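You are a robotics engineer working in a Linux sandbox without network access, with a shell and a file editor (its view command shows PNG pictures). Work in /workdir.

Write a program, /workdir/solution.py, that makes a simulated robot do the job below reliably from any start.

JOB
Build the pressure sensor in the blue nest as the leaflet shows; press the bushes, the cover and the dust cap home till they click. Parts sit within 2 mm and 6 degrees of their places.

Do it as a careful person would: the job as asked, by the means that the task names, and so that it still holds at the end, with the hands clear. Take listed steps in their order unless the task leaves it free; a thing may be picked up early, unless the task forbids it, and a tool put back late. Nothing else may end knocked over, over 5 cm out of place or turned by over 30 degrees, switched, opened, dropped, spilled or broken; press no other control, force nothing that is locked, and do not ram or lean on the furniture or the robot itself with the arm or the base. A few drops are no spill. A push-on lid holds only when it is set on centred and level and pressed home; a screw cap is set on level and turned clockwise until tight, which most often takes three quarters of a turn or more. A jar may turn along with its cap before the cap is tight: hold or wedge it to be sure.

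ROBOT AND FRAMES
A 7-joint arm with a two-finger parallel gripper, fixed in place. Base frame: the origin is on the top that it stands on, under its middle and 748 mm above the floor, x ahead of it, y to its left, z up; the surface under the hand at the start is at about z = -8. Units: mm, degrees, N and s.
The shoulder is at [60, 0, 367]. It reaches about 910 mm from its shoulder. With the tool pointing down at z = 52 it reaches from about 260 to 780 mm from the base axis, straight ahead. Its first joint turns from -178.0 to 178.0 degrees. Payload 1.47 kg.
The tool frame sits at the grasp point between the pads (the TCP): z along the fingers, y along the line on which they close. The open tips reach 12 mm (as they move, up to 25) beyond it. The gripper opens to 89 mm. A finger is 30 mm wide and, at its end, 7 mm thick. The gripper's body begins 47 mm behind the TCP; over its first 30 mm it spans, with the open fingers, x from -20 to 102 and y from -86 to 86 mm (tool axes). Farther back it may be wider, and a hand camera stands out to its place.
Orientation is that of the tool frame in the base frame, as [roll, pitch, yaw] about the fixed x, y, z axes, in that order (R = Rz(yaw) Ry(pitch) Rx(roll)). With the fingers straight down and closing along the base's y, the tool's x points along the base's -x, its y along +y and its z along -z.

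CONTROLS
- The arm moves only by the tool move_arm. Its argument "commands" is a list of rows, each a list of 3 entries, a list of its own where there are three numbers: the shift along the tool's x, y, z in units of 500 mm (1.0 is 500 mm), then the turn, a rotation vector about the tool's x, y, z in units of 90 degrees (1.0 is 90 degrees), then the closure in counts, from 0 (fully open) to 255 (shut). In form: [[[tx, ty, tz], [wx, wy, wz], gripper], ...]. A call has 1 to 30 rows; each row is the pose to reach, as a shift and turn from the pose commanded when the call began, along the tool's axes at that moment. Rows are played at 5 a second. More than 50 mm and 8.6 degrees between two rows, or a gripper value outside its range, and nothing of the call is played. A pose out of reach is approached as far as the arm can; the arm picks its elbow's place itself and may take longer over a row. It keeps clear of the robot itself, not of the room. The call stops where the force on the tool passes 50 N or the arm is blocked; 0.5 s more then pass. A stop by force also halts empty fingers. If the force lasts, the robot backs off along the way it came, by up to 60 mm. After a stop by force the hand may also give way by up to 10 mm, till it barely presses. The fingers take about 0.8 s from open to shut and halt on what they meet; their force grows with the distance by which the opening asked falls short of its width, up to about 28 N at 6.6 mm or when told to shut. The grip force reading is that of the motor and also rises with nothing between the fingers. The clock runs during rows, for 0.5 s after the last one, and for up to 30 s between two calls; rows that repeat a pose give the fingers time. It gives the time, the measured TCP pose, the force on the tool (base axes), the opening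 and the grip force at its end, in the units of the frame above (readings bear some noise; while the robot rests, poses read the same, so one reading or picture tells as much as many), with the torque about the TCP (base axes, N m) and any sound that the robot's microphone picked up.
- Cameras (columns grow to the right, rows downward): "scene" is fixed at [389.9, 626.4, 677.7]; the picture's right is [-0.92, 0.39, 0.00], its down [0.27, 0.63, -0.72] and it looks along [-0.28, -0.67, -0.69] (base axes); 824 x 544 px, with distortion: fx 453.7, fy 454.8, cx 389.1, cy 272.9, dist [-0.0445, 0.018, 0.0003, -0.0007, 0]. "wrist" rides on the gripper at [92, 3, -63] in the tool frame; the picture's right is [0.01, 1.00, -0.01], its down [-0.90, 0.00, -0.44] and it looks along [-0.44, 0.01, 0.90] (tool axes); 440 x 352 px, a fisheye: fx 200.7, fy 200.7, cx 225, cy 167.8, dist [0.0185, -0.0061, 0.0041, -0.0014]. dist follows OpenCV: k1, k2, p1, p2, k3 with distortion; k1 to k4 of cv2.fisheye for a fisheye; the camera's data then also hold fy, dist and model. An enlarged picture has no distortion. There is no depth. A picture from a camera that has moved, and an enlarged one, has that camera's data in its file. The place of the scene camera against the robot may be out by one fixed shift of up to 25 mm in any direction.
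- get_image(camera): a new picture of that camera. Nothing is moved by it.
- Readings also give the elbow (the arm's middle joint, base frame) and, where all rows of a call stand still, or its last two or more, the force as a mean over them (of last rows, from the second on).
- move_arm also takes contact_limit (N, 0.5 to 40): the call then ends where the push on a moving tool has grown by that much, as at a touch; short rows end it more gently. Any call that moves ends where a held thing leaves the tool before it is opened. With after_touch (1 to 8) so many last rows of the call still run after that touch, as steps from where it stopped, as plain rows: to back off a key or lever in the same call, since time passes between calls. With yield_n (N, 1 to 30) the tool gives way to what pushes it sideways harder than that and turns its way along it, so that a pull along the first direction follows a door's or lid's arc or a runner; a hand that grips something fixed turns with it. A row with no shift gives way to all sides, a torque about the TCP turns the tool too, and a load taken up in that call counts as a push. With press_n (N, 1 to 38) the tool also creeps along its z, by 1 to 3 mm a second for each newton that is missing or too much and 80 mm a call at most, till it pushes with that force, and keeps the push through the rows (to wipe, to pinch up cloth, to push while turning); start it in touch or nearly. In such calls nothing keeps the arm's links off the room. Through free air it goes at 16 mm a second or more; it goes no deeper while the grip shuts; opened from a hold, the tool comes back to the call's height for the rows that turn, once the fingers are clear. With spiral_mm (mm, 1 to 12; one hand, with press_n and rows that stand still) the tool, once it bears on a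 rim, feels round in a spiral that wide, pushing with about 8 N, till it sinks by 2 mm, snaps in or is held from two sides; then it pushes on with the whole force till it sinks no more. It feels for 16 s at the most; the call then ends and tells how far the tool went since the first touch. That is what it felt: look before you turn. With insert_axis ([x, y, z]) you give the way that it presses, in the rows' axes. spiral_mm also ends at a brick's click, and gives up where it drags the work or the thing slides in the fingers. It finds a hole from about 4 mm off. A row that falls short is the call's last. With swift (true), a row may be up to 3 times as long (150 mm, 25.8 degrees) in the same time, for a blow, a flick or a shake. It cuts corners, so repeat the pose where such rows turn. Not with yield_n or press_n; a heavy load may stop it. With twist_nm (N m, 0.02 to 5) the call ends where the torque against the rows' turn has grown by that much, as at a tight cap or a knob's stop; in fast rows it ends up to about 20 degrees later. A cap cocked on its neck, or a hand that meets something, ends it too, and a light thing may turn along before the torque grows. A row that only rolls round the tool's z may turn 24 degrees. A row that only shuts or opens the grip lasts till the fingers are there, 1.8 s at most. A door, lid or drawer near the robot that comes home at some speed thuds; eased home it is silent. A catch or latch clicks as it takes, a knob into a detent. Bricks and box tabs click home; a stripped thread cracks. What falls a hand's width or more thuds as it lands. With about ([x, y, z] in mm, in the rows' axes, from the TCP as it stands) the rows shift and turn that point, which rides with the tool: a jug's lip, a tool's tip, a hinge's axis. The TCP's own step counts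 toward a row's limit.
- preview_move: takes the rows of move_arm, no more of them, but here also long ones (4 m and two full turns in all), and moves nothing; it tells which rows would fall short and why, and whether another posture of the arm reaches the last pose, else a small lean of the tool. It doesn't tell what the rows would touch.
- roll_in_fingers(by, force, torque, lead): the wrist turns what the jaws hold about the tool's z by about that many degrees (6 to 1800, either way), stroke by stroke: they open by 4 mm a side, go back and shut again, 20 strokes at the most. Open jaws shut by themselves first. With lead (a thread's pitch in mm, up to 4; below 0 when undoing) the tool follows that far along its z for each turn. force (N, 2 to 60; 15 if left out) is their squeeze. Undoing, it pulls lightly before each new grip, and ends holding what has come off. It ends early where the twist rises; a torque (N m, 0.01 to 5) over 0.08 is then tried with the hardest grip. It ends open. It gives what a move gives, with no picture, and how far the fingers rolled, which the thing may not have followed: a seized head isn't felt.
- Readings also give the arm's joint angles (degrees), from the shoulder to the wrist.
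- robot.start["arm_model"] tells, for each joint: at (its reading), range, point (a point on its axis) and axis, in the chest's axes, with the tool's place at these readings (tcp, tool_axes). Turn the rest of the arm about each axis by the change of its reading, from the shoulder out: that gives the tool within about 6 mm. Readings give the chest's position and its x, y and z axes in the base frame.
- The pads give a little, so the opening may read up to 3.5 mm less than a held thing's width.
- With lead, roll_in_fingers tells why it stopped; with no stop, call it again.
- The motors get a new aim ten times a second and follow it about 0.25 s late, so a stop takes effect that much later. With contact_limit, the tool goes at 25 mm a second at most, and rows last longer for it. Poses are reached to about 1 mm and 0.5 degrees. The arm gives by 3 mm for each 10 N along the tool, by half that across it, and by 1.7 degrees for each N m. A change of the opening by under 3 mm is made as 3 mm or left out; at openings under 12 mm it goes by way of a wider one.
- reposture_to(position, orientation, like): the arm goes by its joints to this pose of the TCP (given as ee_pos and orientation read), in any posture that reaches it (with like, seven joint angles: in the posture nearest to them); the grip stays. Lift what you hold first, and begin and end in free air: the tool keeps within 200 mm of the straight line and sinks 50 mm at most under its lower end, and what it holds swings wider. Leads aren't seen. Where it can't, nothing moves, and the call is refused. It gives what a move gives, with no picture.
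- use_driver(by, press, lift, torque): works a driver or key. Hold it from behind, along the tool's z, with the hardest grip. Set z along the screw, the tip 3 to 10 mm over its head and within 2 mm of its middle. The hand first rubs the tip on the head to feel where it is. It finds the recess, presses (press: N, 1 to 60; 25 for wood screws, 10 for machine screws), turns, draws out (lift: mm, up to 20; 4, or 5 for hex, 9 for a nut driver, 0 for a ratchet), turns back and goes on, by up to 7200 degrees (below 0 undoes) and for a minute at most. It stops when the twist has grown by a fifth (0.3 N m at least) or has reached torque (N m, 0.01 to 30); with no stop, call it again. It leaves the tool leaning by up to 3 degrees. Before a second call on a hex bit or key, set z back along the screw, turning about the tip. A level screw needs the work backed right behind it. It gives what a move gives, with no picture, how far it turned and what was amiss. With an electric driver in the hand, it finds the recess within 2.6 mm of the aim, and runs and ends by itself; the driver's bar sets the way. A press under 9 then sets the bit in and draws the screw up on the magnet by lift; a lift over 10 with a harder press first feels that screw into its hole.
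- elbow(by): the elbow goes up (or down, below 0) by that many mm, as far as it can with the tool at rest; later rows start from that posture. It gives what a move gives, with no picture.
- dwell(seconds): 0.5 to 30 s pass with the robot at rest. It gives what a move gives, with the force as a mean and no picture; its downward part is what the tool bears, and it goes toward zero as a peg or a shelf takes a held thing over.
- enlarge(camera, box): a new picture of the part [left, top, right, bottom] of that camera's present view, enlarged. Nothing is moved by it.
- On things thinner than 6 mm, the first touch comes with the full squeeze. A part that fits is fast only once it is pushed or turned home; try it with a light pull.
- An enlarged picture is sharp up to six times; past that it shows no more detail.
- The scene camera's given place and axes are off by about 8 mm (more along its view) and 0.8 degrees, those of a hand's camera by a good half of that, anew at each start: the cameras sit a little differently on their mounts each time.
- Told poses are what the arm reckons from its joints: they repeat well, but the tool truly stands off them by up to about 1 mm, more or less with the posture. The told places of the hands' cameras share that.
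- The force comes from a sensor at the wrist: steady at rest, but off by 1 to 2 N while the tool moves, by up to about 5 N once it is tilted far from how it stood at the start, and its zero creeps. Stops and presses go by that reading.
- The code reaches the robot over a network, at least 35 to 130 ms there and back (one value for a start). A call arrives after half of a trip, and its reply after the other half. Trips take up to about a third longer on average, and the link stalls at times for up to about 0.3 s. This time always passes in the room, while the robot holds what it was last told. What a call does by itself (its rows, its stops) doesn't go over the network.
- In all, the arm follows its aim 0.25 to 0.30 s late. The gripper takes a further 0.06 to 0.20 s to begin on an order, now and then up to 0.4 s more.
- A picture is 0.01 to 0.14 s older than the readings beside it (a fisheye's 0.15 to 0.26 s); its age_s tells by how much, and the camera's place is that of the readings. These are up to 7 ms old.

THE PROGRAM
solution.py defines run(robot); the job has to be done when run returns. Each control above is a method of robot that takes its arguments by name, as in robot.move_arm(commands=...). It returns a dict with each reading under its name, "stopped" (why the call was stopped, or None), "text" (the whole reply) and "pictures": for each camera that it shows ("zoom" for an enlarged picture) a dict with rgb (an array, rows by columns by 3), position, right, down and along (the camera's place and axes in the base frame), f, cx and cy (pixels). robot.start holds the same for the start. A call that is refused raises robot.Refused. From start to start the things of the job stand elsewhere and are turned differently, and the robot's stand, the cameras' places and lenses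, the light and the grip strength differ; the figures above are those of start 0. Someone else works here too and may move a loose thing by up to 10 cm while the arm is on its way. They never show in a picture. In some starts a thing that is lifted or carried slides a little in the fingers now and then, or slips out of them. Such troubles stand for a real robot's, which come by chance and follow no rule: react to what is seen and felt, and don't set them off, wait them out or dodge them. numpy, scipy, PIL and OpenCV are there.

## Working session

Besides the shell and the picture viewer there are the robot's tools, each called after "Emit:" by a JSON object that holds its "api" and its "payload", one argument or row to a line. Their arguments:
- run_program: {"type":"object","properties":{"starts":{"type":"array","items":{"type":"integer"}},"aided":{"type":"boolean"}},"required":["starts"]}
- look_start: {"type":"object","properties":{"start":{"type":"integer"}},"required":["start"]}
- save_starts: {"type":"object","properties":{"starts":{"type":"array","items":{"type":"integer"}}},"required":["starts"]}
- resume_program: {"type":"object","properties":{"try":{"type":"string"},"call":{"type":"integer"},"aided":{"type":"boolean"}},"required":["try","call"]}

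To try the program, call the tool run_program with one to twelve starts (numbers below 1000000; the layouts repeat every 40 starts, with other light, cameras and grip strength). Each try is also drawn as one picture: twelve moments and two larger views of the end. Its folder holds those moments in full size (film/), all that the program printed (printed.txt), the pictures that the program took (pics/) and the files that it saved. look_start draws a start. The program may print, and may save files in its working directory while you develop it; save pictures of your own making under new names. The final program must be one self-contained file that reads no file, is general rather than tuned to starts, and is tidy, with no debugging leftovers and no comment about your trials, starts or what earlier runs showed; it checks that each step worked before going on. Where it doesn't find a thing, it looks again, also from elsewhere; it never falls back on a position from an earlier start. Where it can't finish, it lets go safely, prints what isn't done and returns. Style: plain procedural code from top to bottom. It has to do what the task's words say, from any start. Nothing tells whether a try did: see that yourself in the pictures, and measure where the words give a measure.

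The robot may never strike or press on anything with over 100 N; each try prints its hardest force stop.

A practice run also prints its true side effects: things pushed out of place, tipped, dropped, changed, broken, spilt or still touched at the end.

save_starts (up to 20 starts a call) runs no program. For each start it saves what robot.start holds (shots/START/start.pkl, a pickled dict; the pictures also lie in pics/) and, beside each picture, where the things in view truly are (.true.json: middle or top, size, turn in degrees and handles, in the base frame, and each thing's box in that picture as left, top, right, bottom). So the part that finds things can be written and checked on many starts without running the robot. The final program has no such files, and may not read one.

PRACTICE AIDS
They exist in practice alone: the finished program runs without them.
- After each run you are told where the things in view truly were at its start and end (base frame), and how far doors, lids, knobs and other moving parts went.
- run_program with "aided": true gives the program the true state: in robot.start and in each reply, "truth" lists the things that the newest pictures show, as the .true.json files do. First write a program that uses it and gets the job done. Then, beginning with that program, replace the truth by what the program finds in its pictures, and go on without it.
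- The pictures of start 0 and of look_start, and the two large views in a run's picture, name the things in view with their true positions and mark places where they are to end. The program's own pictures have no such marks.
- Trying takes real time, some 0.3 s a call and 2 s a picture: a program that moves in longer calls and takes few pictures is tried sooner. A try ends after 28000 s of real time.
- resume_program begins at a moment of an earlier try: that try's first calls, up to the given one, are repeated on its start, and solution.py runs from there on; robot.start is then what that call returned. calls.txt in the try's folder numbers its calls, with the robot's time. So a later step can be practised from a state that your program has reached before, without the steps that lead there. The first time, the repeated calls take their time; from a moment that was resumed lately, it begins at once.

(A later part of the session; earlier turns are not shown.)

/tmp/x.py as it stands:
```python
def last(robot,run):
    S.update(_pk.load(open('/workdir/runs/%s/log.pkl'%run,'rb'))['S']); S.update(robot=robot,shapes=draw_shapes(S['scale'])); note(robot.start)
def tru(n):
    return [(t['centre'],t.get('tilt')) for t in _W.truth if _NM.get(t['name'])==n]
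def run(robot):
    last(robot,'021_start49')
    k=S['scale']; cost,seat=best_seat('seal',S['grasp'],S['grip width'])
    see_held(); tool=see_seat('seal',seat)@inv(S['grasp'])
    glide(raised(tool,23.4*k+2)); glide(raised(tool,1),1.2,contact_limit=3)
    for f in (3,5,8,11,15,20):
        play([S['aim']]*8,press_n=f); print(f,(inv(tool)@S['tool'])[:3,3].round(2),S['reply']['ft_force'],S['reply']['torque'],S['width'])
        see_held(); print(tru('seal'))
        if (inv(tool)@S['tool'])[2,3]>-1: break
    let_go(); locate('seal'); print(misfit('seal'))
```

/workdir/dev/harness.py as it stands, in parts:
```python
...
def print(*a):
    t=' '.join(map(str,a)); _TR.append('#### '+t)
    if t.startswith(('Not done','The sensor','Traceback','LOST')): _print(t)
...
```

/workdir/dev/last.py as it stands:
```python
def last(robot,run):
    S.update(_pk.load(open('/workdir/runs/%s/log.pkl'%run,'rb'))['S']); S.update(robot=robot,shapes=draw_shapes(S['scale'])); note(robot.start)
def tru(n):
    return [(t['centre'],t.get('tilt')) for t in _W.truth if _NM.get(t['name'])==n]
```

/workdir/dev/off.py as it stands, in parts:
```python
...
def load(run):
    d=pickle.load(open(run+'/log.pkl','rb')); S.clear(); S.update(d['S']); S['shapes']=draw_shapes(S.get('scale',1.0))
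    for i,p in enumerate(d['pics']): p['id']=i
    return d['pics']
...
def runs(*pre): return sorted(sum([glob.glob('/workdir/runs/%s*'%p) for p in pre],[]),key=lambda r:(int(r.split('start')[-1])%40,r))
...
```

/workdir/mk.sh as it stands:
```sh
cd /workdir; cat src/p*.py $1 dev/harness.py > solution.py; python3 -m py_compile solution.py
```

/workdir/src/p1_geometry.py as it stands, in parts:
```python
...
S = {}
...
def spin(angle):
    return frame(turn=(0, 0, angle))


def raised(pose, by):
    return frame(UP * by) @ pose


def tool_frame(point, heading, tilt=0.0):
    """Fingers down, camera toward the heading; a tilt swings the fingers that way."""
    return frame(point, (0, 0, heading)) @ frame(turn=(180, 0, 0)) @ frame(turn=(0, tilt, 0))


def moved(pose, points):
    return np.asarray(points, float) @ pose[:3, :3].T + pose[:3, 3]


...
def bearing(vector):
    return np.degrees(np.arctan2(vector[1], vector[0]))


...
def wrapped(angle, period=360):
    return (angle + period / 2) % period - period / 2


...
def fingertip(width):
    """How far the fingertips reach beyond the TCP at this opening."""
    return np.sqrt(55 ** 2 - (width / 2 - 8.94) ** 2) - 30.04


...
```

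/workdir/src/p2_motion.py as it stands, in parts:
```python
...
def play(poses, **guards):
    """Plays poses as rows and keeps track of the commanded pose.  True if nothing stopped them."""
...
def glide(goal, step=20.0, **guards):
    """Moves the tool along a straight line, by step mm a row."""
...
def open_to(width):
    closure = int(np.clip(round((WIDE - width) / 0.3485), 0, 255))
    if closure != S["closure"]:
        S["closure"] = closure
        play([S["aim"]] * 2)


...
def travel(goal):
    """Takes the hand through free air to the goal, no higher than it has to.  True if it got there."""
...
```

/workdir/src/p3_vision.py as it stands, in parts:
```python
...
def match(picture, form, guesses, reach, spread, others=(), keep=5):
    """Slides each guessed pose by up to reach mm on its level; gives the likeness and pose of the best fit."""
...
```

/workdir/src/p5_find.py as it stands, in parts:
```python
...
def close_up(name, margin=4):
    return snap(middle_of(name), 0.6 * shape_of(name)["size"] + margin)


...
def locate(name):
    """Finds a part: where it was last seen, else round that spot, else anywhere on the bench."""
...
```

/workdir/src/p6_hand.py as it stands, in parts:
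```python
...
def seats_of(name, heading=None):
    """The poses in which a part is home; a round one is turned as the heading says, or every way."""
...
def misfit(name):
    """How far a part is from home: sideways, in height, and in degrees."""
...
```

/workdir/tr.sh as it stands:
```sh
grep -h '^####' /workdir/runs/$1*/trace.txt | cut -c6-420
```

```bash
cd /workdir && cat dev/a7.py; for r in 009 010 011; do echo == $r; cut -c1-200 runs/${r}*/printed.txt | tail -32; done
```

```text
from mt import *
L=pickle.load(open('../runs/007_start0/log.pkl','rb')); L6=pickle.load(open('../runs/006_start0/log.pkl','rb'))
class G:
    def __init__(s,d): s.__dict__.update(d)
def housing(x):
    g=G(x)
    S=[box(-25,25,-32,32,0,g.h),box(-g.ca,g.ca,g.cy,-30,g.c0,g.c1),box(-g.wo,g.wo,-g.vo,g.vo,g.h,g.wh,g.wc)]; Lp=[]; B=[]
    S=S[:2]; B=[box(-g.wo,g.wo,-g.vo,g.vo,g.h,g.kh)]
    for s in (1,-1):
        S+=[lathe(s*40,0,(13,0),(13,g.eh))]
        B+=[box(*sorted((s*24,s*33)),-11,11,0,13)]
        Lp+=[circ(s*40,0,g.hr,g.eh)]
        S+=[lathe(s*g.pinx,g.piny,(g.pr,g.kh),(g.pr,g.ph-g.pc),(g.pr-g.pc,g.ph))]
        S+=[box(*sorted((s*g.wi,s*g.wo)),-g.vo,g.vo,g.h,g.wh,g.wc),box(-g.wo+1,g.wo-1,*sorted((s*g.vi,s*g.vo)),g.h,g.wh,g.wc)]
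    Lp+=[rect(-g.ka,g.ka,g.k0,g.k1,g.kh),rect(-g.wi,g.wi,-g.vi,g.vi,g.kh),rect(-25,25,-32,32,g.h)]
    return dict(solid=S,loop=Lp,blind=B)
n='open housing'; D=dict(h=16,ca=16,cy=-58,c0=0,c1=16,eh=13,hr=6.8,pinx=12,piny=19,pr=1.5,ph=25,pc=.6,wi=18.6,wo=21,vo=28,vi=25.6,wh=25,wc=.5,ka=12.4,k0=-24.2,k1=-13.4,kh=20)
V=[p for p in L if p['tag']==n]+L6[33:39]
for p in V: p['gam']=True
E=['e%d_%d'%(i,k) for i in range(len(V)) for k in range(3)]
x=dict(D,px=116.23,py=295.88,pz=-8.6,yaw=3.15,**{k:0 for k in E})
def scene(x):
    m=housing(x); return [(p,inv(cam(p)@M0)@T(p=[x['e%d_%d'%(i,k)] for k in range(3)])@flat(x['px'],x['py'],x['pz'],x['yaw'])@np.diag([1.075]*3+[1]),m) for i,p in enumerate(V)]
fr=['px','py','pz','yaw']; pri={k:0.15 for k in E}; pri.update({k:1 for k in D})
x=bundle(x,fr+E,scene,(4,3),prior=pri,verbose=False)
x=bundle(x,fr+E+list(D),scene,(4,3,3,2,2,2),prior=pri,verbose=False); pr(x,fr+list(D))
ims=[overlay(*scene(x)[2],gam=.7)]
def tip(w): return -30.04+np.sqrt(55**2-(w/2-8.94)**2)
def fingers(x,w):
    g=G(x); S=[];B=[]; z=tip(w)+g.dz
    for s in (1,-1):
        y=lambda a,b: sorted((s*(w/2+g.dy+a),s*(w/2+g.dy+b)))
        S+=[np.vstack([box(-g.a,g.a,*y(0,g.t1),z-38,z-g.z1-g.c),box(-g.a+g.c,g.a-g.c,*y(0,g.t1),z-38,z-g.z1)]),np.vstack([box(-g.a2,g.a2,*y(g.t1,g.t2),z-40,z-g.c2),box(-g.a2+g.c2,g.a2-g.c2,*y(g.t1,g.t2),z-40,z)]),box(-g.a3,g.a3,*y(g.t2,g.t3),z-45,z-g.z3)]
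        B+=[box(-19,19,*y(-2,60),z-90,z-36)]
    return dict(solid=S,blind=B)
D=dict(dz=0,dy=0,a=15,t1=2,z1=1,c=1.5,a2=16,t2=6,c2=1.5,a3=8,t3=12,z3=10)
for idx in ([2,3],[10,11],[9],[13],[15],[17]):
    V=[L6[i] for i in idx]
    def scene(x): return [(p,inv(cam(p)@M0)@T(p['pose'][1],p['pose'][0])@T(p=[x['ox'],x['oy'],0]),fingers(x,p['width'])) for p in V]
    x=bundle(dict(D,ox=0,oy=0),list(D)+['ox','oy'],scene,(10,8,6,4,3,2,2),verbose=False); print(V[0]['width'],end=' '); pr(x)
    if idx[0] in (2,10,15): ims.append(overlay(*scene(x)[-1],gam=.6))
save(ims,2)
== 009
go [290.4 211.9 144.4] err [-0.82 -0.28  0.93] [ 0.2  -0.01 -0.2 ] None [-0.2, -0.1, -0.3] 14.8 [34.0, -7.5, 9.2, 161.1, 2.9, 26.2, 43.0] [] 0.47
rep [651.7 260.6 130. ] err [ 0.  -0.1 -0.2] [-0.01  0.2   0.04] None [ 24.  48.   0.  80.   0.  52. -70.] [22.4, 48.0, 1.9, 79.6, -1.7, 52.7, -68.7] [-0.3  0.3 -0.3] 3.0 2.02
grip 65.75 65.6 0.0 [0.1, -0.2, -0.1] {'stopped': None, 'mean force': [0.01, -0.11, -0.07]}
go [651.7 260.6  52.8] err [1.2  1.2  1.75] [ 0.11 -0.09 -0.06] None [0.5, -0.1, 0.3] 65.6 [22.3, 56.3, 2.1, 78.2, -2.3, 45.3, -68.2] [] 0.66
go [651.7 260.6  27.8] err [-0.7  -0.5  -1.25] [ 0.1   0.01 -0.06] None [0.0, -0.1, -0.4] 65.6 [22.2, 59.4, 2.1, 77.6, -2.6, 43.0, -68.2] [] 0.92
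go [651.7 260.6  27.8] err [ 0.4  -0.4  -0.45] [ 0.1   0.01 -0.06] None [-0.2, -0.2, 0.0] 65.6 [22.2, 59.6, 2.1, 77.1, -2.6, 43.3, -68.2] [] 0.51
go [651.7 260.6  27.8] err [-0.5  -0.1   0.65] [-0.41  0.17  0.44] None [0.0, 0.0, -0.4] 65.6 [22.4, 59.6, 2.0, 76.9, -2.9, 43.9, -68.3] [] 0.61
go [651.7 260.6  27.8] err [-0.3   0.   -0.25] [ 0.1   0.01 -0.06] None [-0.5, 0.0, -0.2] 65.6 [22.2, 59.5, 2.1, 77.3, -2.6, 43.2, -68.1] [] 0.94
snap 5 open [np.float64(136.49903915838553), np.float64(172.9613357334054), np.float64(276.97330596196963), np.float64(313.4356025369895)] 473.8 283.2 -10.1 (440, 440, 3) 0.72
[('cover gasket', [649.0, 261.0, 10.0], [54.0, 69.0, 4.0], [8.0, 12.0], 3.0, 0)]
grip 51.75 52.0 1.0 [-0.3, -0.2, -0.3] {'stopped': None, 'mean force': [-0.26, -0.07, -0.29]}
snap 6 grip 51.8 [np.float64(136.1136495624965), np.float64(172.45101807310465), np.float64(276.35242343563317), np.float64(312.6897919462413)] 478.6 283.7 -10.2 (440, 440, 3) 0.57
[('cover gasket', [652.0, 261.0, 10.0], [54.0, 69.0, 4.0], [8.0, 12.0], 3.0, 0)]
grip 48.25 47.2 0.2 [-0.2, 0.0, -0.1] {'stopped': None, 'mean force': [-0.22, -0.05, -0.16]}
snap 7 grip 48.2 [np.float64(136.1136495624965), np.float64(172.45101807310465), np.float64(276.35242343563317), np.float64(312.6897919462413)] 478.6 283.7 -10.2 (440, 440, 3) 0.92
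[('cover gasket', [652.0, 261.0, 10.0], [54.0, 69.0, 4.0], [8.0, 12.0], 3.0, 0)]
grip 44.75 44.4 0.8 [-0.3, -0.1, -0.1] {'stopped': None, 'mean force': [-0.24, -0.03, -0.27]}
snap 8 grip 44.8 [np.float64(136.1078099924996), np.float64(172.5339621579602), np.float64(276.42545525116515), np.float64(312.8516074166257)] 478.6 283.7 -10.2 (440, 440, 3) 0.57
[('cover gasket', [652.0, 261.0, 10.0], [54.0, 69.0, 4.0], [8.0, 12.0], 3.0, 0)]
grip 38.75 36.8 1.0 [-0.3, -0.1, 0.0] {'stopped': None, 'mean force': [-0.21, -0.05, -0.11]}
snap 9 grip 38.8 [np.float64(136.20508669619795), np.float64(172.36777009449014), np.float64(276.36967434709146), np.float64(312.53235774538365)] 478.6 283.7 -10.2 (440, 440, 3) 0.59
[('cover gasket', [652.0, 261.0, 10.0], [54.0, 69.0, 4.0], [8.0, 12.0], 3.0, 0)]
grip 0 24.8 27.6 [-0.4, -0.3, 2.1] {'stopped': None, 'mean force': [-0.49, -0.17, 1.34]}
snap 10 grip 0.0 [np.float64(136.1944412431903), np.float64(171.87622990087723), np.float64(276.1329624854329), np.float64(311.8147511431199)] 481.2 283.7 -7.9 (440, 440, 3) 0.59
[('cover gasket', [652.0, 261.0, 10.0], [54.0, 69.0, 4.0], [8.0, 12.0], 3.0, 0)]
grip 63.75 64.0 0.1 [0.2, -0.1, -0.2] {'stopped': None, 'mean force': [0.07, -0.19, 0.32]}
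snap 11 open [np.float64(136.01828533351093), np.float64(172.46426157563195), np.float64(276.49715213057755), np.float64(312.94312837269854)] 478.6 283.7 -10.2 (440, 440, 3) 0.58
[('cover gasket', [651.0, 261.0, 10.0], [54.0, 69.0, 4.0], [8.0, 12.0], 3.0, 0)]
grip 49.75 50.0 0.8 [-0.2, -0.2, -0.1] {'stopped': None, 'mean force': [0.02, -0.2, -0.1]}
go [651.7 260.6  67.8] err [-1.4   0.2  -0.85] [ 0.1   0.01 -0.06] None [-0.1, 0.0, -0.1] 49.6 [22.0, 54.4, 2.5, 79.5, -2.7, 46.1, -67.9] [] 1.62
snap 12 held [np.float64(138.11992515180947), np.float64(173.86172438748423), np.float64(278.9185452839532), np.float64(314.66034451962804)] 473.2 276.5 -12.4 (440, 440, 3) 0.6
[('cover gasket', [653.0, 261.0, 10.0], [54.0, 69.0, 4.0], [8.0, 12.0], 3.0, 0)]
== 010
snap 12 seal grip
grip 0 25.6 27.3 [-0.4, -0.3, 0.4] {'stopped': None, 'mean force': [-0.41, -0.24, 0.4]}
snap 13 seal grip
grip 33.585 33.6 0.1 [-0.4, -0.2, 0.2] {'stopped': None, 'mean force': [-0.4, -0.23, 0.24]}
grip 23.585 25.6 4.7 [-0.4, -0.2, 0.2] {'stopped': None, 'mean force': [-0.39, -0.23, 0.17]}
go [629.9 180.5 122.1] err [-0.2  -0.1   0.11] [ 0.  -0.  -0.1] None [-0.2, -0.1, 0.6] 25.6 [18.6, 39.4, -1.2, 96.3, 1.1, 44.3, 17.0] [] 1.17
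rep [291.2 232.3 134.9] err [ 0.06  0.21 -0.08] [0.1 0.1 0.1] None [ 45.  -2.   0. 158.   0.  24.  47.] [38.4, -2.4, 6.8, 158.1, 1.0, 24.3, 46.5] [ 0.1 -0.4  0.1] 2.0 2.22
go [291.2 232.3 104.9] err [-0.54 -0.29  0.12] [-0.2  -0.09 -0.  ] None [0.1, -0.2, -0.3] 25.6 [38.4, 4.4, 6.4, 158.1, -2.5, 17.6, 49.4] [] 1.04
go [291.2 232.3 104.9] err [-0.44 -0.29  0.12] [-0.2  -0.09  0.1 ] None [-0.1, 0.1, -0.3] 25.6 [38.4, 4.4, 6.4, 158.1, -2.5, 17.6, 49.3] [] 0.74
go [291.2 232.3 104.9] err [ 0.96  0.11 -0.08] [0.41 0.18 0.1 ] None [-0.4, -0.2, -0.1] 25.6 [37.9, 4.5, 6.7, 158.1, -0.4, 17.3, 47.2] [] 1.09
go [291.2 232.3 104.9] err [-0.14 -0.19  0.12] [-0.21 -0.19 -0.4 ] None [-0.4, -0.3, 0.2] 25.6 [38.5, 4.4, 6.3, 158.1, -2.5, 17.6, 49.9] [] 0.68
go [291.2 232.3  72.9] err [ 0.06  0.61 24.82] [-0.3  -0.09 -0.4 ] stopped in row 7: the force on the tool changed by as much as was asked; the commanded pose now lies on the row's line, as far along 
left 22.817590961981907 [291.23770012 232.2896077   74.88240904]
press 3 [291.5, 232.9, 97.5] [-0.1, 1.3, 2.8] 25.6 293.1 {'stopped': None, 'mean force': [-0.58, 0.49, 2.78]}
snap 14 seal press
[('stem seal', [292.0, 233.0, 76.0], [26.0, 26.0, 4.0], [73.0, 78.0], 179.0, 1)]
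press 5 [291.7, 233.0, 97.2] [-1.2, -0.2, 4.8] 25.6 295.3 {'stopped': None, 'mean force': [-1.06, -0.11, 4.93]}
snap 15 seal press
[('stem seal', [292.0, 233.0, 76.0], [26.0, 26.0, 4.0], [73.0, 78.0], 179.0, 1)]
press 8 [291.8, 233.3, 92.7] [0.2, -0.8, 4.5] 25.6 297.6 {'stopped': None, 'mean force': [-0.56, 0.03, 5.16]}
snap 16 seal press
[('stem seal', [292.0, 233.0, 75.0], [26.0, 26.0, 4.0], [71.0, 79.0], 179.0, 5)]
press 12 [291.7, 233.0, 80.2] [-0.4, -0.7, 4.3] 25.2 299.8 {'stopped': None, 'mean force': [-0.36, -0.43, 5.27]}
snap 17 seal press
[('stem seal', [292.0, 233.0, 74.0], [26.0, 26.0, 4.0], [69.0, 80.0], 178.0, 10)]
press 16 [291.7, 232.3, 73.9] [-3.4, -2.1, 14.9] 25.6 302.6 {'stopped': None, 'mean force': [-2.43, -1.96, 12.57]}
snap 18 seal press
[('stem seal', [292.0, 232.0, 74.0], [26.0, 26.0, 4.0], [68.0, 80.0], 178.0, 12)]
grip 30.585 30.4 0.1 [-0.2, -0.5, 0.0] {'stopped': None, 'mean force': [-0.29, -0.21, 0.3]}
go [291.2 232.3 134.9] err [-0.54 -0.09 -5.48] [ 0.4  -0.12 -0.1 ] None [-0.1, 0.0, 0.2] 30.4 [37.2, -1.4, 8.1, 158.5, 1.0, 22.6, 46.7] [] 0.63
snap 19 seal let go
[('stem seal', [292.0, 232.0, 74.0], [26.0, 26.0, 4.0], [68.0, 80.0], 178.0, 12)]
== 011
rel [0, 0, 0.4] (0, 0, 0) [291.8, 232.4, 140.1] [179.9, 0.2, -2.3] [-0.6, -0.3, 0.6] 17.2 [36.1, -3.4, 9.2, 157.8, 1.5, 25.7, 46.3] 
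rel [0, 0, 0.4] (0, 0, 0) [291.7, 232.4, 140.4] [179.9, 0.2, -2.4] [-0.3, -0.3, 0.1] 17.2 [36.1, -3.5, 9.2, 157.8, 1.5, 25.8, 46.3] 
rel [0, 0, 0.4] (0, 0, 0) [291.8, 232.4, 140.4] [179.9, 0.2, -2.4] [-0.4, -0.3, 0.1] 17.2 [36.1, -3.5, 9.2, 157.8, 1.5, 25.8, 46.3] 
rel [0, 0, 0.4] (0, 0, 0) [291.5, 232.3, 141.2] [180.0, 0.2, -2.4] [-0.4, -0.1, 0.1] 17.2 [36.1, -3.8, 9.2, 157.8, 1.6, 26.0, 46.2] 
rel [0, 0, 0.4] (0, 0, 0) [291.5, 232.3, 141.2] [179.9, 0.2, -2.4] [-0.4, 0.0, 0.1] 17.2 [36.1, -3.7, 9.2, 157.8, 1.6, 26.0, 46.2] 
rel [0, 0, 0.4] (0, 0, 0) [291.5, 232.3, 141.2] [179.9, 0.2, -2.4] [-0.4, -0.1, 0.1] 17.2 [36.1, -3.7, 9.2, 157.8, 1.6, 26.0, 46.2] 
rel [0, 0, 0.4] (0, 0, 0) [291.5, 232.4, 142.3] [180.0, 0.2, -2.4] [-0.5, -0.5, 0.1] 17.2 [36.1, -4.0, 9.2, 157.8, 1.7, 26.3, 46.2] 
rel [0, 0, 0.4] (0, 0, 0) [291.4, 232.4, 142.2] [179.9, 0.2, -2.4] [-0.5, -0.4, 0.1] 17.2 [36.1, -3.9, 9.2, 157.8, 1.7, 26.3, 46.2] 
rel [0, 0, 0.4] (0, 0, 0) [291.6, 232.4, 143.5] [180.0, 0.2, -2.4] [-0.4, -0.2, 0.1] 17.2 [36.1, -4.2, 9.2, 157.8, 1.7, 26.5, 46.1] 
rel [0, 0, 0.4] (0, 0, 0) [291.5, 232.4, 143.4] [179.9, 0.2, -2.4] [-0.5, -0.1, 0.0] 17.2 [36.1, -4.1, 9.2, 157.8, 1.7, 26.5, 46.1] 
rel [0, 0, 0] [0.15, 0, 0] [291.5, 232.4, 143.4] [180.0, 0.2, -2.4] [-0.4, -0.1, 0.0] 17.2 [36.1, -4.2, 9.2, 157.8, 1.7, 26.5, 46.1] 
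rel [0, 0, 0] [0.15, 0, 0] [291.5, 232.4, 143.4] [180.0, 0.2, -2.4] [-0.4, -0.3, 0.1] 17.2 [36.1, -4.2, 9.2, 157.8, 1.7, 26.5, 46.1] 
rel [0, 0, 0] [0.15, 0, 0] [291.5, 232.3, 143.4] [-179.6, 0.0, -2.4] [-0.3, 0.0, -0.1] 17.2 [36.2, -4.4, 9.1, 158.2, 2.3, 25.8, 45.6] 
rel [0, 0, 0] [0.15, 0, 0] [291.5, 232.2, 143.4] [-179.6, 0.0, -2.4] [-0.4, 0.0, -0.1] 17.2 [36.2, -4.4, 9.1, 158.2, 2.2, 25.8, 45.6] 
rel [0, 0, 0] [0.15, 0, 0] [291.5, 232.2, 143.4] [-179.6, 0.0, -2.4] [-0.4, -0.1, -0.1] 17.2 [36.2, -4.4, 9.1, 158.2, 2.2, 25.8, 45.6] 
rel [0, 0, 0] [0.15, 0, 0] [291.6, 232.2, 143.4] [-178.9, 0.3, -2.3] [-0.5, 0.0, -0.1] 17.2 [36.3, -4.5, 8.8, 158.4, 3.8, 25.4, 44.0] 
rel [0, 0, 0] [0.15, 0, 0] [291.5, 232.1, 143.3] [-178.9, 0.3, -2.3] [-0.5, -0.1, 0.0] 17.2 [36.3, -4.5, 8.8, 158.5, 3.8, 25.5, 44.1] 
rel [0, 0, 0] [0.15, 0, 0] [291.5, 232.1, 143.3] [-178.9, 0.3, -2.3] [-0.6, 0.1, 0.0] 17.2 [36.3, -4.5, 8.8, 158.5, 3.8, 25.5, 44.1] 
rel [0, 0, 0] [0.15, 0, 0] [291.5, 232.1, 143.3] [-178.9, 0.3, -2.3] [-0.7, -0.1, 0.0] 17.2 [36.3, -4.5, 8.8, 158.4, 3.8, 25.5, 44.1] 
rel [0, 0, 0] [0.15, 0, 0] [292.0, 232.8, 143.4] [-178.5, 0.1, -2.4] [-0.7, -0.1, 0.0] 17.2 [36.4, -4.6, 8.7, 158.7, 4.3, 24.8, 43.6] 
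rel [0, 0, 5] (0, 0, 0) [291.7, 232.5, 149.0] [-178.5, 0.1, -2.3] [-0.6, -0.2, 0.4] 17.2 [36.4, -5.9, 8.7, 158.7, 4.6, 26.2, 43.4] 
rel [0, 0, -5] (0, 0, 0) [291.9, 232.5, 144.0] [-178.5, 0.1, -2.3] [-0.3, -0.4, 0.2] 17.2 [36.3, -4.8, 8.8, 158.7, 4.4, 25.0, 43.5] 
rel [0, 0, 5] (0, 0, 0) [291.7, 232.3, 147.9] [-178.5, 0.1, -2.3] [-0.5, 0.2, 0.2] 17.2 [36.4, -5.7, 8.8, 158.7, 4.5, 25.9, 43.4] 
rel [0, 0, -5] (0, 0, 0) [291.8, 232.5, 144.1] [-178.5, 0.1, -2.3] [-0.6, -0.1, 0.1] 17.2 [36.3, -4.8, 8.8, 158.7, 4.4, 25.0, 43.5] 
rel [0, 0, 5] (0, 0, 0) [291.5, 232.4, 148.0] [-178.5, 0.1, -2.3] [-0.5, -0.2, 0.1] 17.2 [36.3, -5.7, 8.8, 158.7, 4.6, 26.0, 43.4] 
rel [0, 0, -5] (0, 0, 0) [291.8, 232.5, 143.9] [-178.5, 0.1, -2.3] [-0.5, 0.2, 0.3] 17.2 [36.3, -4.7, 8.9, 158.7, 4.4, 24.9, 43.5] 
rel [0, 0, 5] (0, 0, 0) [291.3, 232.4, 148.7] [-178.5, 0.1, -2.3] [-0.7, 0.1, 0.4] 17.2 [36.3, -5.9, 8.9, 158.7, 4.6, 26.1, 43.4] 
rel [0, 0, -5] (0, 0, 0) [291.9, 232.7, 144.1] [-178.5, 0.1, -2.3] [-0.6, 0.0, 0.4] 17.2 [36.2, -4.7, 8.9, 158.7, 4.4, 25.0, 43.5] 
rel [0, 0, 5] (0, 0, 0) [291.1, 232.4, 148.7] [-178.5, 0.1, -2.3] [-0.7, 0.0, 0.0] 17.2 [36.3, -5.8, 8.9, 158.7, 4.6, 26.1, 43.4] 
rel [0, 0, -5] (0, 0, 0) [291.5, 232.6, 143.8] [-178.5, 0.1, -2.3] [-0.4, 0.1, -0.1] 17.2 [36.2, -4.7, 9.0, 158.8, 4.4, 24.9, 43.5] 
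rel [0, 0, 5] (0, 0, 0) [292.1, 232.7, 148.7] [-178.5, 0.1, -2.3] [-0.6, 0.2, 0.4] 17.2 [36.2, -5.7, 9.0, 158.5, 4.6, 26.1, 43.3] 
rel [0, 0, -5] (0, 0, 0) [291.5, 232.3, 143.6] [-178.5, 0.1, -2.3] [-0.9, 0.2, 0.3] 17.2 [36.1, -4.7, 9.0, 158.8, 4.4, 24.9, 43.5] 
```

```bash
cd /workdir && python3 - <<'E'
exec(open('/workdir/dev/off.py').read())
P=load(runs('021')[0])
for p in P:
    d=(inv(p['tool'])@p['told'])[:3,3]-S['camera'][:3,3]
    s=''
    if p['tag']=='see_held': s=(inv(p['tool'])@p['fit'][1])[:3,3]-d
    print(p['id'],p['tag'],p['call'],d,p.get('age_s'),s)
print(P[0].keys())
E
grep -v '^####' runs/021*/trace.txt | sed -n '/^10[0-9]/,/^126/p' | cut -c1-130 | head -24
```

```text
0 close_up 3 [ 0.19 -0.19 -0.19] 0.23 
1 close_up 7 [-0.17 -0.21 -0.06] 0.199 
2 see_held 15 [-0.26 -0.03 -0.14] 0.208 [-0.07 28.16 24.85]
3 see_held 18 [ 0.03 -0.2  -0.15] 0.223 [-0.02 28.21 24.97]
4 see_seat 19 [-0.04 -0.14 -0.05] 0.22 
5 close_up 30 [ 0.42 -0.36  0.09] 0.216 
6 see_seat 31 [ 0.42 -0.36  0.09] 0.209 
7 see_seat 35 [-0.41 -0.01 -0.05] 0.198 
8 close_up 45 [-0.16  0.18 -0.33] 0.225 
9 see_seat 46 [-0.26  0.18 -0.3 ] 0.219 
10 close_up 51 [ 0.25 -0.15 -0.27] 0.201 
11 close_up 55 [ 0.16 -0.29 -0.2 ] 0.207 
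12 see_held 63 [ 0.25 -0.55 -0.24] 0.204 [-0.16  0.15 48.57]
13 see_held 66 [-0.17 -0.12 -0.24] 0.205 [ 0.25  0.34 48.51]
14 see_seat 67 [-0.27 -0.13 -0.24] 0.222 
15 close_up 75 [-0.04  0.03 -0.16] 0.227 
16 see_seat 76 [-0.04  0.03 -0.16] 0.217 
17 close_up 87 [-0.09  0.07 -0.05] 0.218 
18 see_seat 88 [-0.09  0.07 -0.05] 0.218 
19 close_up 91 [ 0.   -0.3  -0.21] 0.2 
20 close_up 95 [-0.31  0.07 -0.34] 0.216 
21 see_held 103 [ 0.42 -0.46 -0.3 ] 0.219 [-0.56  0.36 23.89]
22 see_held 106 [-0.23  0.05 -0.08] 0.21 [-0.33  0.32 23.78]
23 see_seat 107 [-0.23  0.05 -0.08] 0.23 
24 see_held 118 [ 0.07 -0.09  0.02] 0.223 [-0.36  0.44 23.82]
25 see_seat 119 [ 0.07 -0.09  0.02] 0.206 
26 see_held 130 [-0.13 -0.05 -0.08] 0.228 [-0.51  0.25 23.99]
27 see_seat 131 [-0.13 -0.05  0.02] 0.225 
28 see_held 136 [0.26 0.12 0.12] 0.218 [-0.51  0.37 23.91]
29 see_seat 137 [0.27 0.02 0.12] 0.214 
30 see_held 142 [-0.1  -0.08 -0.16] 0.23 [-0.74  0.32 24.11]
31 see_seat 143 [-0.1  -0.08 -0.16] 0.217 
32 see_held 148 [ 0.   -0.07 -0.16] 0.226 [-0.74  0.32 24.09]
33 see_seat 149 [ 0.01 -0.17 -0.05] 0.223 
34 see_held 154 [-0.12  0.   -0.21] 0.199 [-0.88  0.34 24.1 ]
35 see_seat 155 [-0.11 -0.1  -0.21] 0.229 
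36 see_held 160 [-0.02  0.01 -0.31] 0.215 [-0.85  0.35 24.06]
37 see_seat 161 [ 0.08  0.01 -0.31] 0.201 
dict_keys(['position', 'right', 'down', 'along', 'f', 'cx', 'cy', 'age_s', 'rgb', 'told', 'tag', 'point', 'radius', 'tool', 'width', 'truth', 'mount', 'at', 'table', 'scale', 'held', 'grasp', 'call', 'fit', 'id'])
100 508.6 mov [575.7, -274.9, 41.1] [179.9, 0.1, -15.4] F[-0.1, 0.3, 0.0] w21.9 g28.1 j[-28, 47, 0, 98, 0, 34, -13]   
101 509.8 mov [575.8, -275.1, 63.9] [179.9, 0.1, -15.4] F[-0.1, 0.3, 0.4] w21.9 g28.0 j[-28, 44, 0, 99, 0, 37, -13]   
102 512.2 rep [324.5, 3.0, 114.9] [-180.0, 0.0, 2.6] F[-0.2, 0.2, 0.0] w21.9 g27.9 j[-2, -8, 3, 170, 2, 18, -3]   
104 513.4 mov [325.1, 2.1, 115.0] [-179.0, -0.2, 2.7] F[0.1, 0.5, 0.5] w21.9 g27.8 j[-1, -8, 2, 170, 4, 18, -6]   
105 515.2 mov [325.4, 2.2, 91.4] [-179.0, -0.2, 2.7] F[-0.2, 0.3, 0.5] w21.9 g27.3 j[-1, 0, 2, 170, 6, 10, -7] {'contact_limit': 4
108 516.6 mov [325.4, 3.1, 89.2] [-179.0, -0.2, 2.6] F[0.0, 0.3, 0.4] w21.9 g27.6 j[-1, 0, 2, 170, 6, 10, -7]   
109 517.8 mov [325.3, 3.2, 88.4] [-179.0, -0.2, 2.6] F[-0.2, 0.3, 0.3] w21.9 g27.9 j[-1, 0, 2, 170, 6, 10, -7] {'contact_limit': 3
110 518.8 mov [326.3, 1.9, 88.5] [-179.0, -0.2, 2.6] F[0.0, 0.4, 0.7] w21.9 g27.6 j[-1, 1, 2, 170, 6, 10, -7]   
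111 519.9 mov [325.2, 3.2, 87.0] [-179.0, -0.2, 2.6] F[-0.3, 0.3, 0.3] w21.9 g28.1 j[-1, 1, 2, 170, 6, 9, -7]   
112 520.9 mov [326.1, 3.0, 88.5] [-179.0, -0.2, 2.6] F[0.0, 0.2, 0.3] w21.9 g27.9 j[-1, 0, 2, 170, 6, 10, -7]   
113 521.9 mov [325.1, 1.9, 88.6] [-179.0, -0.2, 2.6] F[0.0, 0.4, 0.1] w21.9 g27.5 j[-1, 0, 2, 170, 6, 10, -7]   
114 522.9 mov [326.4, 3.0, 87.5] [-179.0, -0.2, 2.7] F[-0.2, 0.4, 0.2] w21.9 g27.7 j[-1, 1, 2, 170, 6, 9, -7]   
115 524.0 mov [325.4, 3.3, 88.2] [-179.0, -0.2, 2.7] F[0.0, 0.3, 0.4] w21.9 g28.3 j[-1, 0, 2, 170, 6, 10, -7]   
116 525.4 mov [325.9, 3.1, 85.5] [-179.0, -0.2, 2.6] F[0.0, 0.0, 0.5] w21.9 g27.9 j[-1, 1, 2, 170, 6, 9, -7] {'contact_limit': 3} 
117 526.6 mov [325.4, 2.2, 91.5] [-179.0, -0.2, 2.6] F[-0.1, 0.5, 0.0] w21.9 g27.8 j[-1, 0, 2, 170, 6, 10, -7]   
120 528.0 mov [325.6, 2.3, 89.2] [-179.0, -0.2, 2.7] F[0.2, 0.1, 0.3] w21.9 g28.1 j[-1, 0, 2, 170, 6, 10, -7]   
121 529.0 mov [325.8, 3.1, 88.2] [-179.0, -0.2, 2.6] F[-0.2, 0.3, 0.5] w21.9 g27.5 j[-1, 0, 2, 170, 6, 10, -7] {'contact_limit': 3
122 530.0 mov [325.6, 2.2, 88.0] [-179.0, -0.2, 2.6] F[-0.1, 0.2, 0.5] w21.9 g27.3 j[-1, 0, 2, 170, 6, 10, -7]   
123 531.0 mov [325.6, 2.2, 88.0] [-179.0, -0.2, 2.6] F[0.1, 0.1, 0.4] w21.9 g28.3 j[-1, 0, 2, 170, 6, 10, -7]   
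124 532.1 mov [326.0, 3.3, 88.1] [-179.0, -0.2, 2.6] F[-0.1, 0.5, 0.3] w21.9 g27.9 j[-1, 1, 2, 170, 6, 10, -7]   
125 533.1 mov [324.5, 2.4, 89.0] [-179.0, -0.2, 2.6] F[0.1, 0.4, 0.4] w21.9 g27.6 j[-1, 0, 2, 170, 6, 10, -7]   
126 534.1 mov [325.9, 3.2, 88.1] [-179.0, -0.2, 2.6] F[-0.1, 0.4, 0.3] w21.9 g27.8 j[-1, 1, 2, 170, 6, 10, -7]   
```

```bash
cd /workdir && python3 - <<'E'
import re,glob,numpy as np
np.set_printoptions(suppress=True,precision=2,linewidth=200)
for r in sorted(glob.glob('runs/01[5-9]*')+glob.glob('runs/021*')):
    P=[];O=[]
    for l in open(r+'/trace.txt'):
        m=re.match(r'\d+ \S+ mov (\[.*?\]) (\[.*?\])',l)
        if m and 'stopped' not in l and 'press' not in l: P.append(eval(m[1])); O.append(eval(m[2]))
    P=np.array(P);O=np.array(O)
    if len(P)<10: continue
    print(r,len(P))
    for q in (1.0,):
        c=np.exp(2j*np.pi*P/q).mean(0); print('  pos',q,abs(c),np.angle(c)/2/np.pi*q)
    qs=np.arange(0.5,2,0.0002); c=abs(np.exp(2j*np.pi*P[None]/qs[:,None,None]).mean(1)); print('  best',qs[c.argmax(0)],c.max(0))
    c=np.exp(2j*np.pi*O/0.5).mean(0); print('  ori',abs(c),np.angle(c)/2/np.pi*.5)
E
```

```text
runs/016_start40 133
  pos 1.0 [0.11 0.04 0.06] [-0.35  0.05 -0.16]
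  best [1.82 1.99 1.33] [0.4  0.41 0.31]
  ori [0.37 0.23 0.23] [-0.03 -0.02  0.01]
runs/017_start49 94
  pos 1.0 [0.1  0.   0.08] [-0.25  0.1  -0.1 ]
  best [0.51 0.75 0.67] [0.33 0.28 0.31]
  ori [0.28 0.18 0.07] [0.01 0.   0.05]
runs/017_start50 92
  pos 1.0 [0.06 0.09 0.06] [-0.19 -0.15 -0.  ]
  best [1.66 0.92 1.02] [0.29 0.3  0.24]
  ori [0.17 0.15 0.15] [0.   0.   0.17]
runs/018_start40 154
  pos 1.0 [0.03 0.01 0.05] [-0.43 -0.26  0.05]
  best [0.67 1.36 1.82] [0.28 0.31 0.24]
  ori [0.19 0.26 0.34] [-0.   -0.03  0.03]
runs/018_start49 336
  pos 1.0 [0.07 0.05 0.07] [-0.49  0.43  0.44]
  best [1.87 1.98 1.89] [0.26 0.38 0.26]
  ori [0.26 0.28 0.15] [ 0.12 -0.    0.14]
runs/019_start49 28
  pos 1.0 [0.06 0.55 0.11] [0.24 0.35 0.36]
  best [0.52 1.86 1.05] [0.46 0.68 0.55]
  ori [0.51 0.29 0.21] [-0.1   0.01  0.01]
runs/021_start49 98
  pos 1.0 [0.1  0.29 0.1 ] [-0.49  0.11  0.03]
  best [1.93 1.32 0.55] [0.33 0.41 0.43]
  ori [0.49 0.26 0.46] [-0.01 -0.2   0.15]
```

```bash
cd /workdir && python3 - <<'E'
import re,glob,numpy as np
from scipy.spatial.transform import Rotation as R
np.set_printoptions(suppress=True,precision=2,linewidth=200)
D=[];T=[];A=[]
for r in sorted(glob.glob('runs/01[5-9]*')+glob.glob('runs/021*')):
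    last=None
    for l in open(r+'/trace.txt'):
        if l.startswith('#'): continue
        m=re.match(r'\d+ \S+ mov (\[.*?\]) (\[.*?\])',l)
        if m and 'stopped' not in l and 'press' not in l:
            p=np.array(eval(m[1])); o=R.from_euler('xyz',eval(m[2]),degrees=True)
            if last is not None and np.linalg.norm(p-last[0])>0.05:
                D.append(p-last[0]); T.append(last[1].inv().apply(p-last[0])); A.append((last[1].inv()*o).as_rotvec(degrees=True))
            last=(p,o)
        else: last=None
D,T,A=map(np.array,(D,T,A))
s=np.linalg.norm(D,axis=1)<8
for nm,X in(('base',D[s]),('tool',T[s])):
    qs=np.arange(0.6,1.5,0.005); c=np.cos(2*np.pi*X[None]/qs[:,None,None]).mean(1); print(nm,len(X),qs[c.argmax(0)],c.max(0))
for d,t,a in list(zip(D[s],T[s],A[s]))[::2]: print(d,t,a)
E
```

```text
base 171 [1.17 1.5  1.12] [0.59 0.55 0.58]
tool 171 [1.16 1.5  1.12] [0.55 0.5  0.57]
[ 0.   0.  -0.1] [-0.   0.   0.1] [0. 0. 0.]
[ 0.  -0.1  0.1] [-0.1  -0.01 -0.1 ] [0. 0. 0.]
[ 0.  -0.1  0. ] [-0.02  0.1  -0.  ] [0. 0. 0.]
[0.2 0.  0. ] [ 0.2   0.04 -0.  ] [0. 0. 0.]
[-0.6 -0.2 -1.2] [-0.57  0.24  1.21] [ 0.3  -0.8   0.01]
[ 0.   0.  -0.1] [0.  0.  0.1] [0. 0. 0.]
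[0.  0.1 0. ] [ 0.06 -0.08 -0.02] [0. 0. 0.]
[0.1 0.1 0. ] [ 0.13 -0.01 -0.05] [0. 0. 0.]
[ 0.  -0.3 -4.6] [-0.8   0.29  4.53] [0. 0. 0.]
[ 0.  -0.1  0.1] [ 0.02  0.1  -0.1 ] [-0.1 -0.  -0. ]
[ 0.   0.  -0.1] [0.  0.  0.1] [0. 0. 0.]
[ 0.1  0.  -0.1] [ 0.1  -0.01  0.1 ] [0. 0. 0.]
[ 0.   0.  -0.1] [0.  0.  0.1] [0. 0. 0.]
[-0.5  0.6 -4.3] [ 0.62 -0.48  4.3 ] [0. 0. 0.]
[0.  0.1 0. ] [0.1  0.01 0.  ] [0. 0. 0.]
[0.  0.1 0. ] [0.1  0.01 0.  ] [ 0.1 -0.  -0. ]
[ 0.4 -0.9  0.1] [ 0.16  0.97 -0.1 ] [0. 0. 0.]
[0.  0.  0.1] [ 0.  -0.  -0.1] [0. 0. 0.]
[ 0.   0.1 -0.1] [-0.02 -0.1   0.1 ] [-0.4  0.6 -0. ]
[-0.1  0.   0. ] [-0.07 -0.06  0.02] [0. 0. 0.]
[-0.3 -0.2 -5. ] [-0.28  0.24  5.  ] [0. 0. 0.]
[-1.9 -0.3 -2. ] [-1.84  0.34  2.05] [0. 0. 0.]
[ 0.   0.  -0.1] [ 0.03 -0.    0.1 ] [0. 0. 0.]
[ 0.5  0.2 -5.2] [ 0.49 -0.21  5.2 ] [0. 0. 0.]
[ 0.1 -0.3 -2.2] [0.15 0.29 2.2 ] [0.1 0.  0. ]
[ 0.8 -0.1 -4.5] [0.79 0.1  4.5 ] [0. 0. 0.]
[-2.1  0.6 -2.3] [-2.05 -0.55  2.36] [-0.03  0.01 -1.  ]
[ 0.2  0.  -1.1] [ 0.24 -0.01  1.09] [-0.5  0.2  0. ]
[-0.1  0.  -0.1] [-0.1  0.   0.1] [0. 0. 0.]
[0.  0.  0.1] [ 0.  -0.  -0.1] [0. 0. 0.]
[-0.2 -0.2 -0.1] [-0.2 -0.2  0.1] [-0.  -0.1  0. ]
[ 0.1 -0.1  0. ] [ 0.14 -0.   -0.04] [ 0.13 -0.    0.48]
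[ 0.   0.3 -5.6] [-0.2 -0.2  5.6] [0. 0. 0.]
[-0.1  0.  -0.1] [-0.07  0.01  0.12] [0. 0. 0.]
[0.1 0.  0.1] [ 0.09 -0.07 -0.09] [0. 0. 0.]
[-0.2  0.   1.4] [ 0.1   0.13 -1.4 ] [ 0.02  0.1  -0.1 ]
[ 0.1  1.  -0.1] [ 0.05 -1.    0.09] [-0.13 -0.   -0.48]
[-0.1  0.5 -4.5] [-1.19 -0.29  4.36] [0. 0. 0.]
[ 0.   0.1 -0.1] [-0.08 -0.07  0.09] [-0.02  0.    0.1 ]
[-0.1  0.   0. ] [-0.1   0.03  0.  ] [0. 0. 0.]
[ 1.   0.7 -7.7] [ 0.35 -1.23  7.69] [0. 0. 0.]
[-0.1 -0.4 -4.6] [-0.29  0.3   4.6 ] [0. 0. 0.]
[ 1.2  0.  -2.4] [0.82 0.89 2.4 ] [ 0.  -0.   0.5]
[ 0.2  1.1 -0.5] [-0.08 -1.12  0.5 ] [-0.1  0.   0. ]
[ 0.9  0.7 -3.4] [-1.11 -0.21  3.4 ] [0.2 0.4 0.5]
[ 0.5 -0.1 -5.2] [ 0.49 -0.18  5.2 ] [0. 0. 0.]
[-0.1  0.  -0.1] [-0.06  0.04  0.12] [0. 0. 0.]
[ 0.2  0.  -3.3] [0.11 0.15 3.3 ] [0. 0. 0.]
[0.1 0.  0. ] [0.1  0.02 0.  ] [0. 0. 0.]
[ 0.  -0.1  0.1] [-0.02  0.1  -0.1 ] [0. 0. 0.]
[ 0.5 -0.3 -3.6] [0.45 0.39 3.6 ] [-0.1  0.   0. ]
[-0.1  0.   0. ] [-0.07  0.06  0.02] [0. 0. 0.]
[0.  0.1 0. ] [ 0.02 -0.1  -0.  ] [0. 0. 0.]
[0.1 0.  0. ] [0.1  0.02 0.  ] [0. 0. 0.]
[-0.4 -1.4 -0.2] [-0.62  1.32  0.2 ] [0. 0. 0.]
[0.  0.  0.1] [-0.03 -0.   -0.1 ] [0. 0. 0.]
[0.1 0.  0. ] [ 0.07 -0.06 -0.02] [0. 0. 0.]
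[ 0.1  0.2 -4.5] [-0.06 -0.22  4.5 ] [0. 0. 0.]
[-0.4 -0.1 -2.1] [-0.23  0.34  2.1 ] [ 0.4 -0.7  0.7]
[-0.5 -0.9 -0.9] [-1.    0.22  0.9 ] [0.  0.  0.5]
[ 1.  -1.3 -1. ] [-0.3   1.61  1.  ] [-0.1  0.1  0. ]
[0.1 0.  0. ] [ 0.08 -0.07  0.  ] [0. 0. 0.]
[-0.1  0.  -0.6] [-0.08  0.07  0.6 ] [0. 0. 0.]
[ 0.1  0.1 -1.2] [ 0.   -0.14  1.2 ] [0. 0. 0.]
[ 1.3 -0.2  1.1] [ 1.1  -0.73 -1.1 ] [0. 0. 0.]
[0.  0.1 0.8] [-0.07 -0.07 -0.8 ] [-0.1 -0.   0. ]
[-0.3 -1.3 -1. ] [-1.17  0.64  1.  ] [ 0.  -0.   0.5]
[0.  0.1 0. ] [ 0.1   0.01 -0.03] [0. 0. 0.]
[ 0.1 -0.5 -0.1] [-0.48  0.16  0.1 ] [-0.1  0.4  0. ]
[ 0.   0.  -0.1] [0.03 0.   0.1 ] [0. 0. 0.]
[ 0.4 -0.1 -4.2] [ 0.42 -0.02  4.2 ] [0. 0. 0.]
[ 0.   0.9 -2.2] [ 0.03 -0.86  2.22] [-0.   0.   0.1]
[ 1.  -1.3  0.1] [ 0.94  1.34 -0.12] [0. 0. 0.]
[ 0.9 -0.2  1.5] [ 0.9   0.21 -1.5 ] [0. 0. 0.]
[ 1.3  1.1 -1.1] [ 1.34 -1.02  1.12] [ 0.  -0.  -0.1]
[ 0.2  0.1 -2.3] [ 0.2  -0.05  2.3 ] [ 0.  -0.  -0.1]
[-0.2 -0.9 -0.2] [-0.24  0.89  0.18] [0. 0. 0.]
[-1.5 -0.9  0.9] [-1.54  0.82 -0.92] [0. 0. 0.]
[-0.1  0.   0. ] [-0.1 -0.  -0. ] [0. 0. 0.]
[-0.1  0.  -1.1] [-0.1   0.01  1.1 ] [0. 0. 0.]
[ 0.1  0.8 -1.1] [ 0.11 -0.77  1.12] [0. 0. 0.]
[ 0.1 -0.2 -1. ] [0.07 0.23 1.  ] [0. 0. 0.]
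[ 0.3  0.2 -1.1] [ 0.27 -0.16  1.11] [0. 0. 0.]
[ 0.4 -0.2 -1. ] [0.36 0.24 1.01] [ 0.  -0.  -0.1]
[ 0.1  0.2 -0.9] [ 0.05 -0.17  0.91] [-0.09 -0.   -0.1 ]
[-1.2 -0.6 -0.1] [-1.23  0.54  0.01] [0. 0. 0.]
```

```bash
cd /workdir && tail -1 runs/022*/calls.txt; cat dev/last.py - > /tmp/x.py <<'E'
def run(robot):
    last(robot,'022_start49'); k=S['scale']
    print(list(robot.enlarge(camera='wrist',box=[10,10,100,100]).keys()))
    up=S['at']['seal'][:3,2]; print(bearing(up))
    tool=tool_frame(moved(S['at']['cover'],(0,0,46*k+fingertip(0))),wrapped(bearing(up),180))
    open_to(0); travel(raised(tool,25)); glide(raised(tool,6)); glide(raised(tool,-2),1.2,contact_limit=2)
    for f in (3,6,10,15):
        play([S['aim']]*6,press_n=f); print(f,(inv(tool)@S['tool'])[:3,3].round(2),S['reply']['ft_force'],S['reply']['torque'],S['width'])
        close_up('seal',10); print(tru('seal'))
    glide(raised(tool,30)); locate('seal'); print(misfit('seal'))
E
sh mk.sh /tmp/x.py
```

```text
500 597.6 s enlarge
```

Emit:
{"api": "resume_program", "payload": {
  "try": "022_start49",
  "call": 500,
  "aided": true
}}

```text
start 49: the program ran to its end; ended at 615 s after 18 calls; force stops 0; side effects: none; picture: runs/023_start49/film.png
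truly, at the start (base frame, mm): open housing middle [232.0, 213.0, 3.0], turned 2.0 degrees; contact block middle [349.0, 108.0, 0.0], turned 121.0 degrees; circuit board middle [432.0, 40.0, -2.0], turned 75.0 degrees; gel ring middle [534.0, -252.0, 9.0], turned -33.0 degrees; cover gasket middle [633.0, -239.0, 7.0], turned -41.0 degrees; stem seal middle [573.0, -277.0, 7.0], turned -46.0 degrees; stem cover middle [38.0, 287.0, 13.0], turned -142.0 degrees; flanged bush middle [404.0, -67.0, 0.0], turned -146.0 degrees; flanged bush middle [301.0, -249.0, 0.0], turned 162.0 degrees; dust cap middle [610.0, -44.0, -1.0], turned 40.0 degrees; leaflet middle [605.0, 236.0, 124.0], turned -40.0 degrees; kitting board middle [554.0, -219.0, 0.0], turned -33.0 degrees
truly, at the end (base frame, mm): open housing middle [318.0, -6.0, 14.0], turned -42.0 degrees; cover gasket middle [327.0, 3.0, 19.0], turned -42.0 degrees; stem seal middle [327.0, 3.0, 62.0], turned -28.0 degrees; stem cover middle [326.0, 3.0, 43.0], turned 138.0 degrees; flanged bush middle [299.0, 28.0, 12.0], turned -173.0 degrees; flanged bush middle [354.0, -22.0, 12.0], turned 156.0 degrees; dust cap middle [610.0, -44.0, -1.0], turned 40.0 degrees; kitting board middle [557.0, -217.0, 0.0], turned -32.0 degrees; leaflet middle [605.0, 236.0, 124.0], turned -40.0 degrees
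real 35 cpu 1
```

```bash
cd /workdir && sh tr.sh 023
```

```text
['stopped', 'text', '1.16 times; it has an f, cx and cy of its own', 'truth', 'pictures']
3.867784791949156
3 [ 0.39 -0.17 -2.17] [-0.9, 0.3, 3.2] [-0.04, 0.03, 0.03] 0.0
[([327.0, 3.0, 62.0], 14)]
6 [ 0.49 -0.16 -2.17] [-1.3, 0.4, 3.9] [-0.06, 0.04, 0.03] 0.0
[([327.0, 3.0, 62.0], 14)]
10 [ 0.49 -0.16 -1.87] [-2.9, 0.4, 9.7] [-0.06, 0.13, 0.03] 0.0
[([327.0, 3.0, 62.0], 14)]
15 [ 0.89 -0.14 -1.47] [-5.1, 0.0, 16.2] [-0.03, 0.22, 0.03] 0.0
[([328.0, 3.0, 62.0], 13)]
  see [4] 0.99 lean 12.5 err [-1.4 -0.1 -0.9] tilt 13
  seat 5 [ 0.43 -0.09 -0.09] 0.09 0.82
(np.float64(0.30784770092129327), np.float64(17.056061960624625), np.float64(12.511585747557003))
```

```bash
cd /workdir && cat dev/last.py - > /tmp/x.py <<'E'
def run(robot):
    last(robot,'022_start49'); k=S['scale']
    up=S['at']['seal'][:3,2]; print(bearing(up))
    tool=tool_frame(moved(S['at']['cover'],(0,0,46*k+fingertip(0))),wrapped(bearing(up),180))
    open_to(0); travel(raised(tool,25)); glide(raised(tool,6)); glide(raised(tool,-2),1.2,contact_limit=2)
    for f in (3,6,10,15):
        play([S['aim']@spin(a) for a in (0,0,15,30,15,0,-15,-30,-15,0,0)],press_n=f); print(f,(inv(tool)@S['tool'])[:3,3].round(2),S['reply']['ft_force'],S['reply']['torque'],S['width'])
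        close_up('seal',10); print(tru('seal'),tru('housing'))
        if S['tool'][2,3]-tool[2,3]<.3: break
    glide(raised(tool,30)); S['at']['seal']=seats_of('seal')[0]; locate('seal'); print(misfit('seal'))
E
sh mk.sh /tmp/x.py
```

```text
(no output)
```

Emit:
{"api": "resume_program", "payload": {
  "try": "022_start49",
  "call": 500,
  "aided": true
}}

```text
start 49: the program ran to its end; ended at 619 s after 17 calls; force stops 0; side effects: none; picture: runs/024_start49/film.png
truly, at the start (base frame, mm): open housing middle [232.0, 213.0, 3.0], turned 2.0 degrees; contact block middle [349.0, 108.0, 0.0], turned 121.0 degrees; circuit board middle [432.0, 40.0, -2.0], turned 75.0 degrees; gel ring middle [534.0, -252.0, 9.0], turned -33.0 degrees; cover gasket middle [633.0, -239.0, 7.0], turned -41.0 degrees; stem seal middle [573.0, -277.0, 7.0], turned -46.0 degrees; stem cover middle [38.0, 287.0, 13.0], turned -142.0 degrees; flanged bush middle [404.0, -67.0, 0.0], turned -146.0 degrees; flanged bush middle [301.0, -249.0, 0.0], turned 162.0 degrees; dust cap middle [610.0, -44.0, -1.0], turned 40.0 degrees; leaflet middle [605.0, 236.0, 124.0], turned -40.0 degrees; kitting board middle [554.0, -219.0, 0.0], turned -33.0 degrees
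truly, at the end (base frame, mm): open housing middle [318.0, -6.0, 14.0], turned -42.0 degrees; cover gasket middle [327.0, 3.0, 19.0], turned -42.0 degrees; stem seal middle [327.0, 4.0, 61.0], turned -32.0 degrees; stem cover middle [326.0, 3.0, 43.0], turned 137.0 degrees; flanged bush middle [299.0, 28.0, 12.0], turned -174.0 degrees; flanged bush middle [354.0, -22.0, 12.0], turned 156.0 degrees; dust cap middle [610.0, -44.0, -1.0], turned 40.0 degrees; kitting board middle [557.0, -217.0, 0.0], turned -32.0 degrees; leaflet middle [605.0, 236.0, 124.0], turned -40.0 degrees
real 41 cpu 1
```

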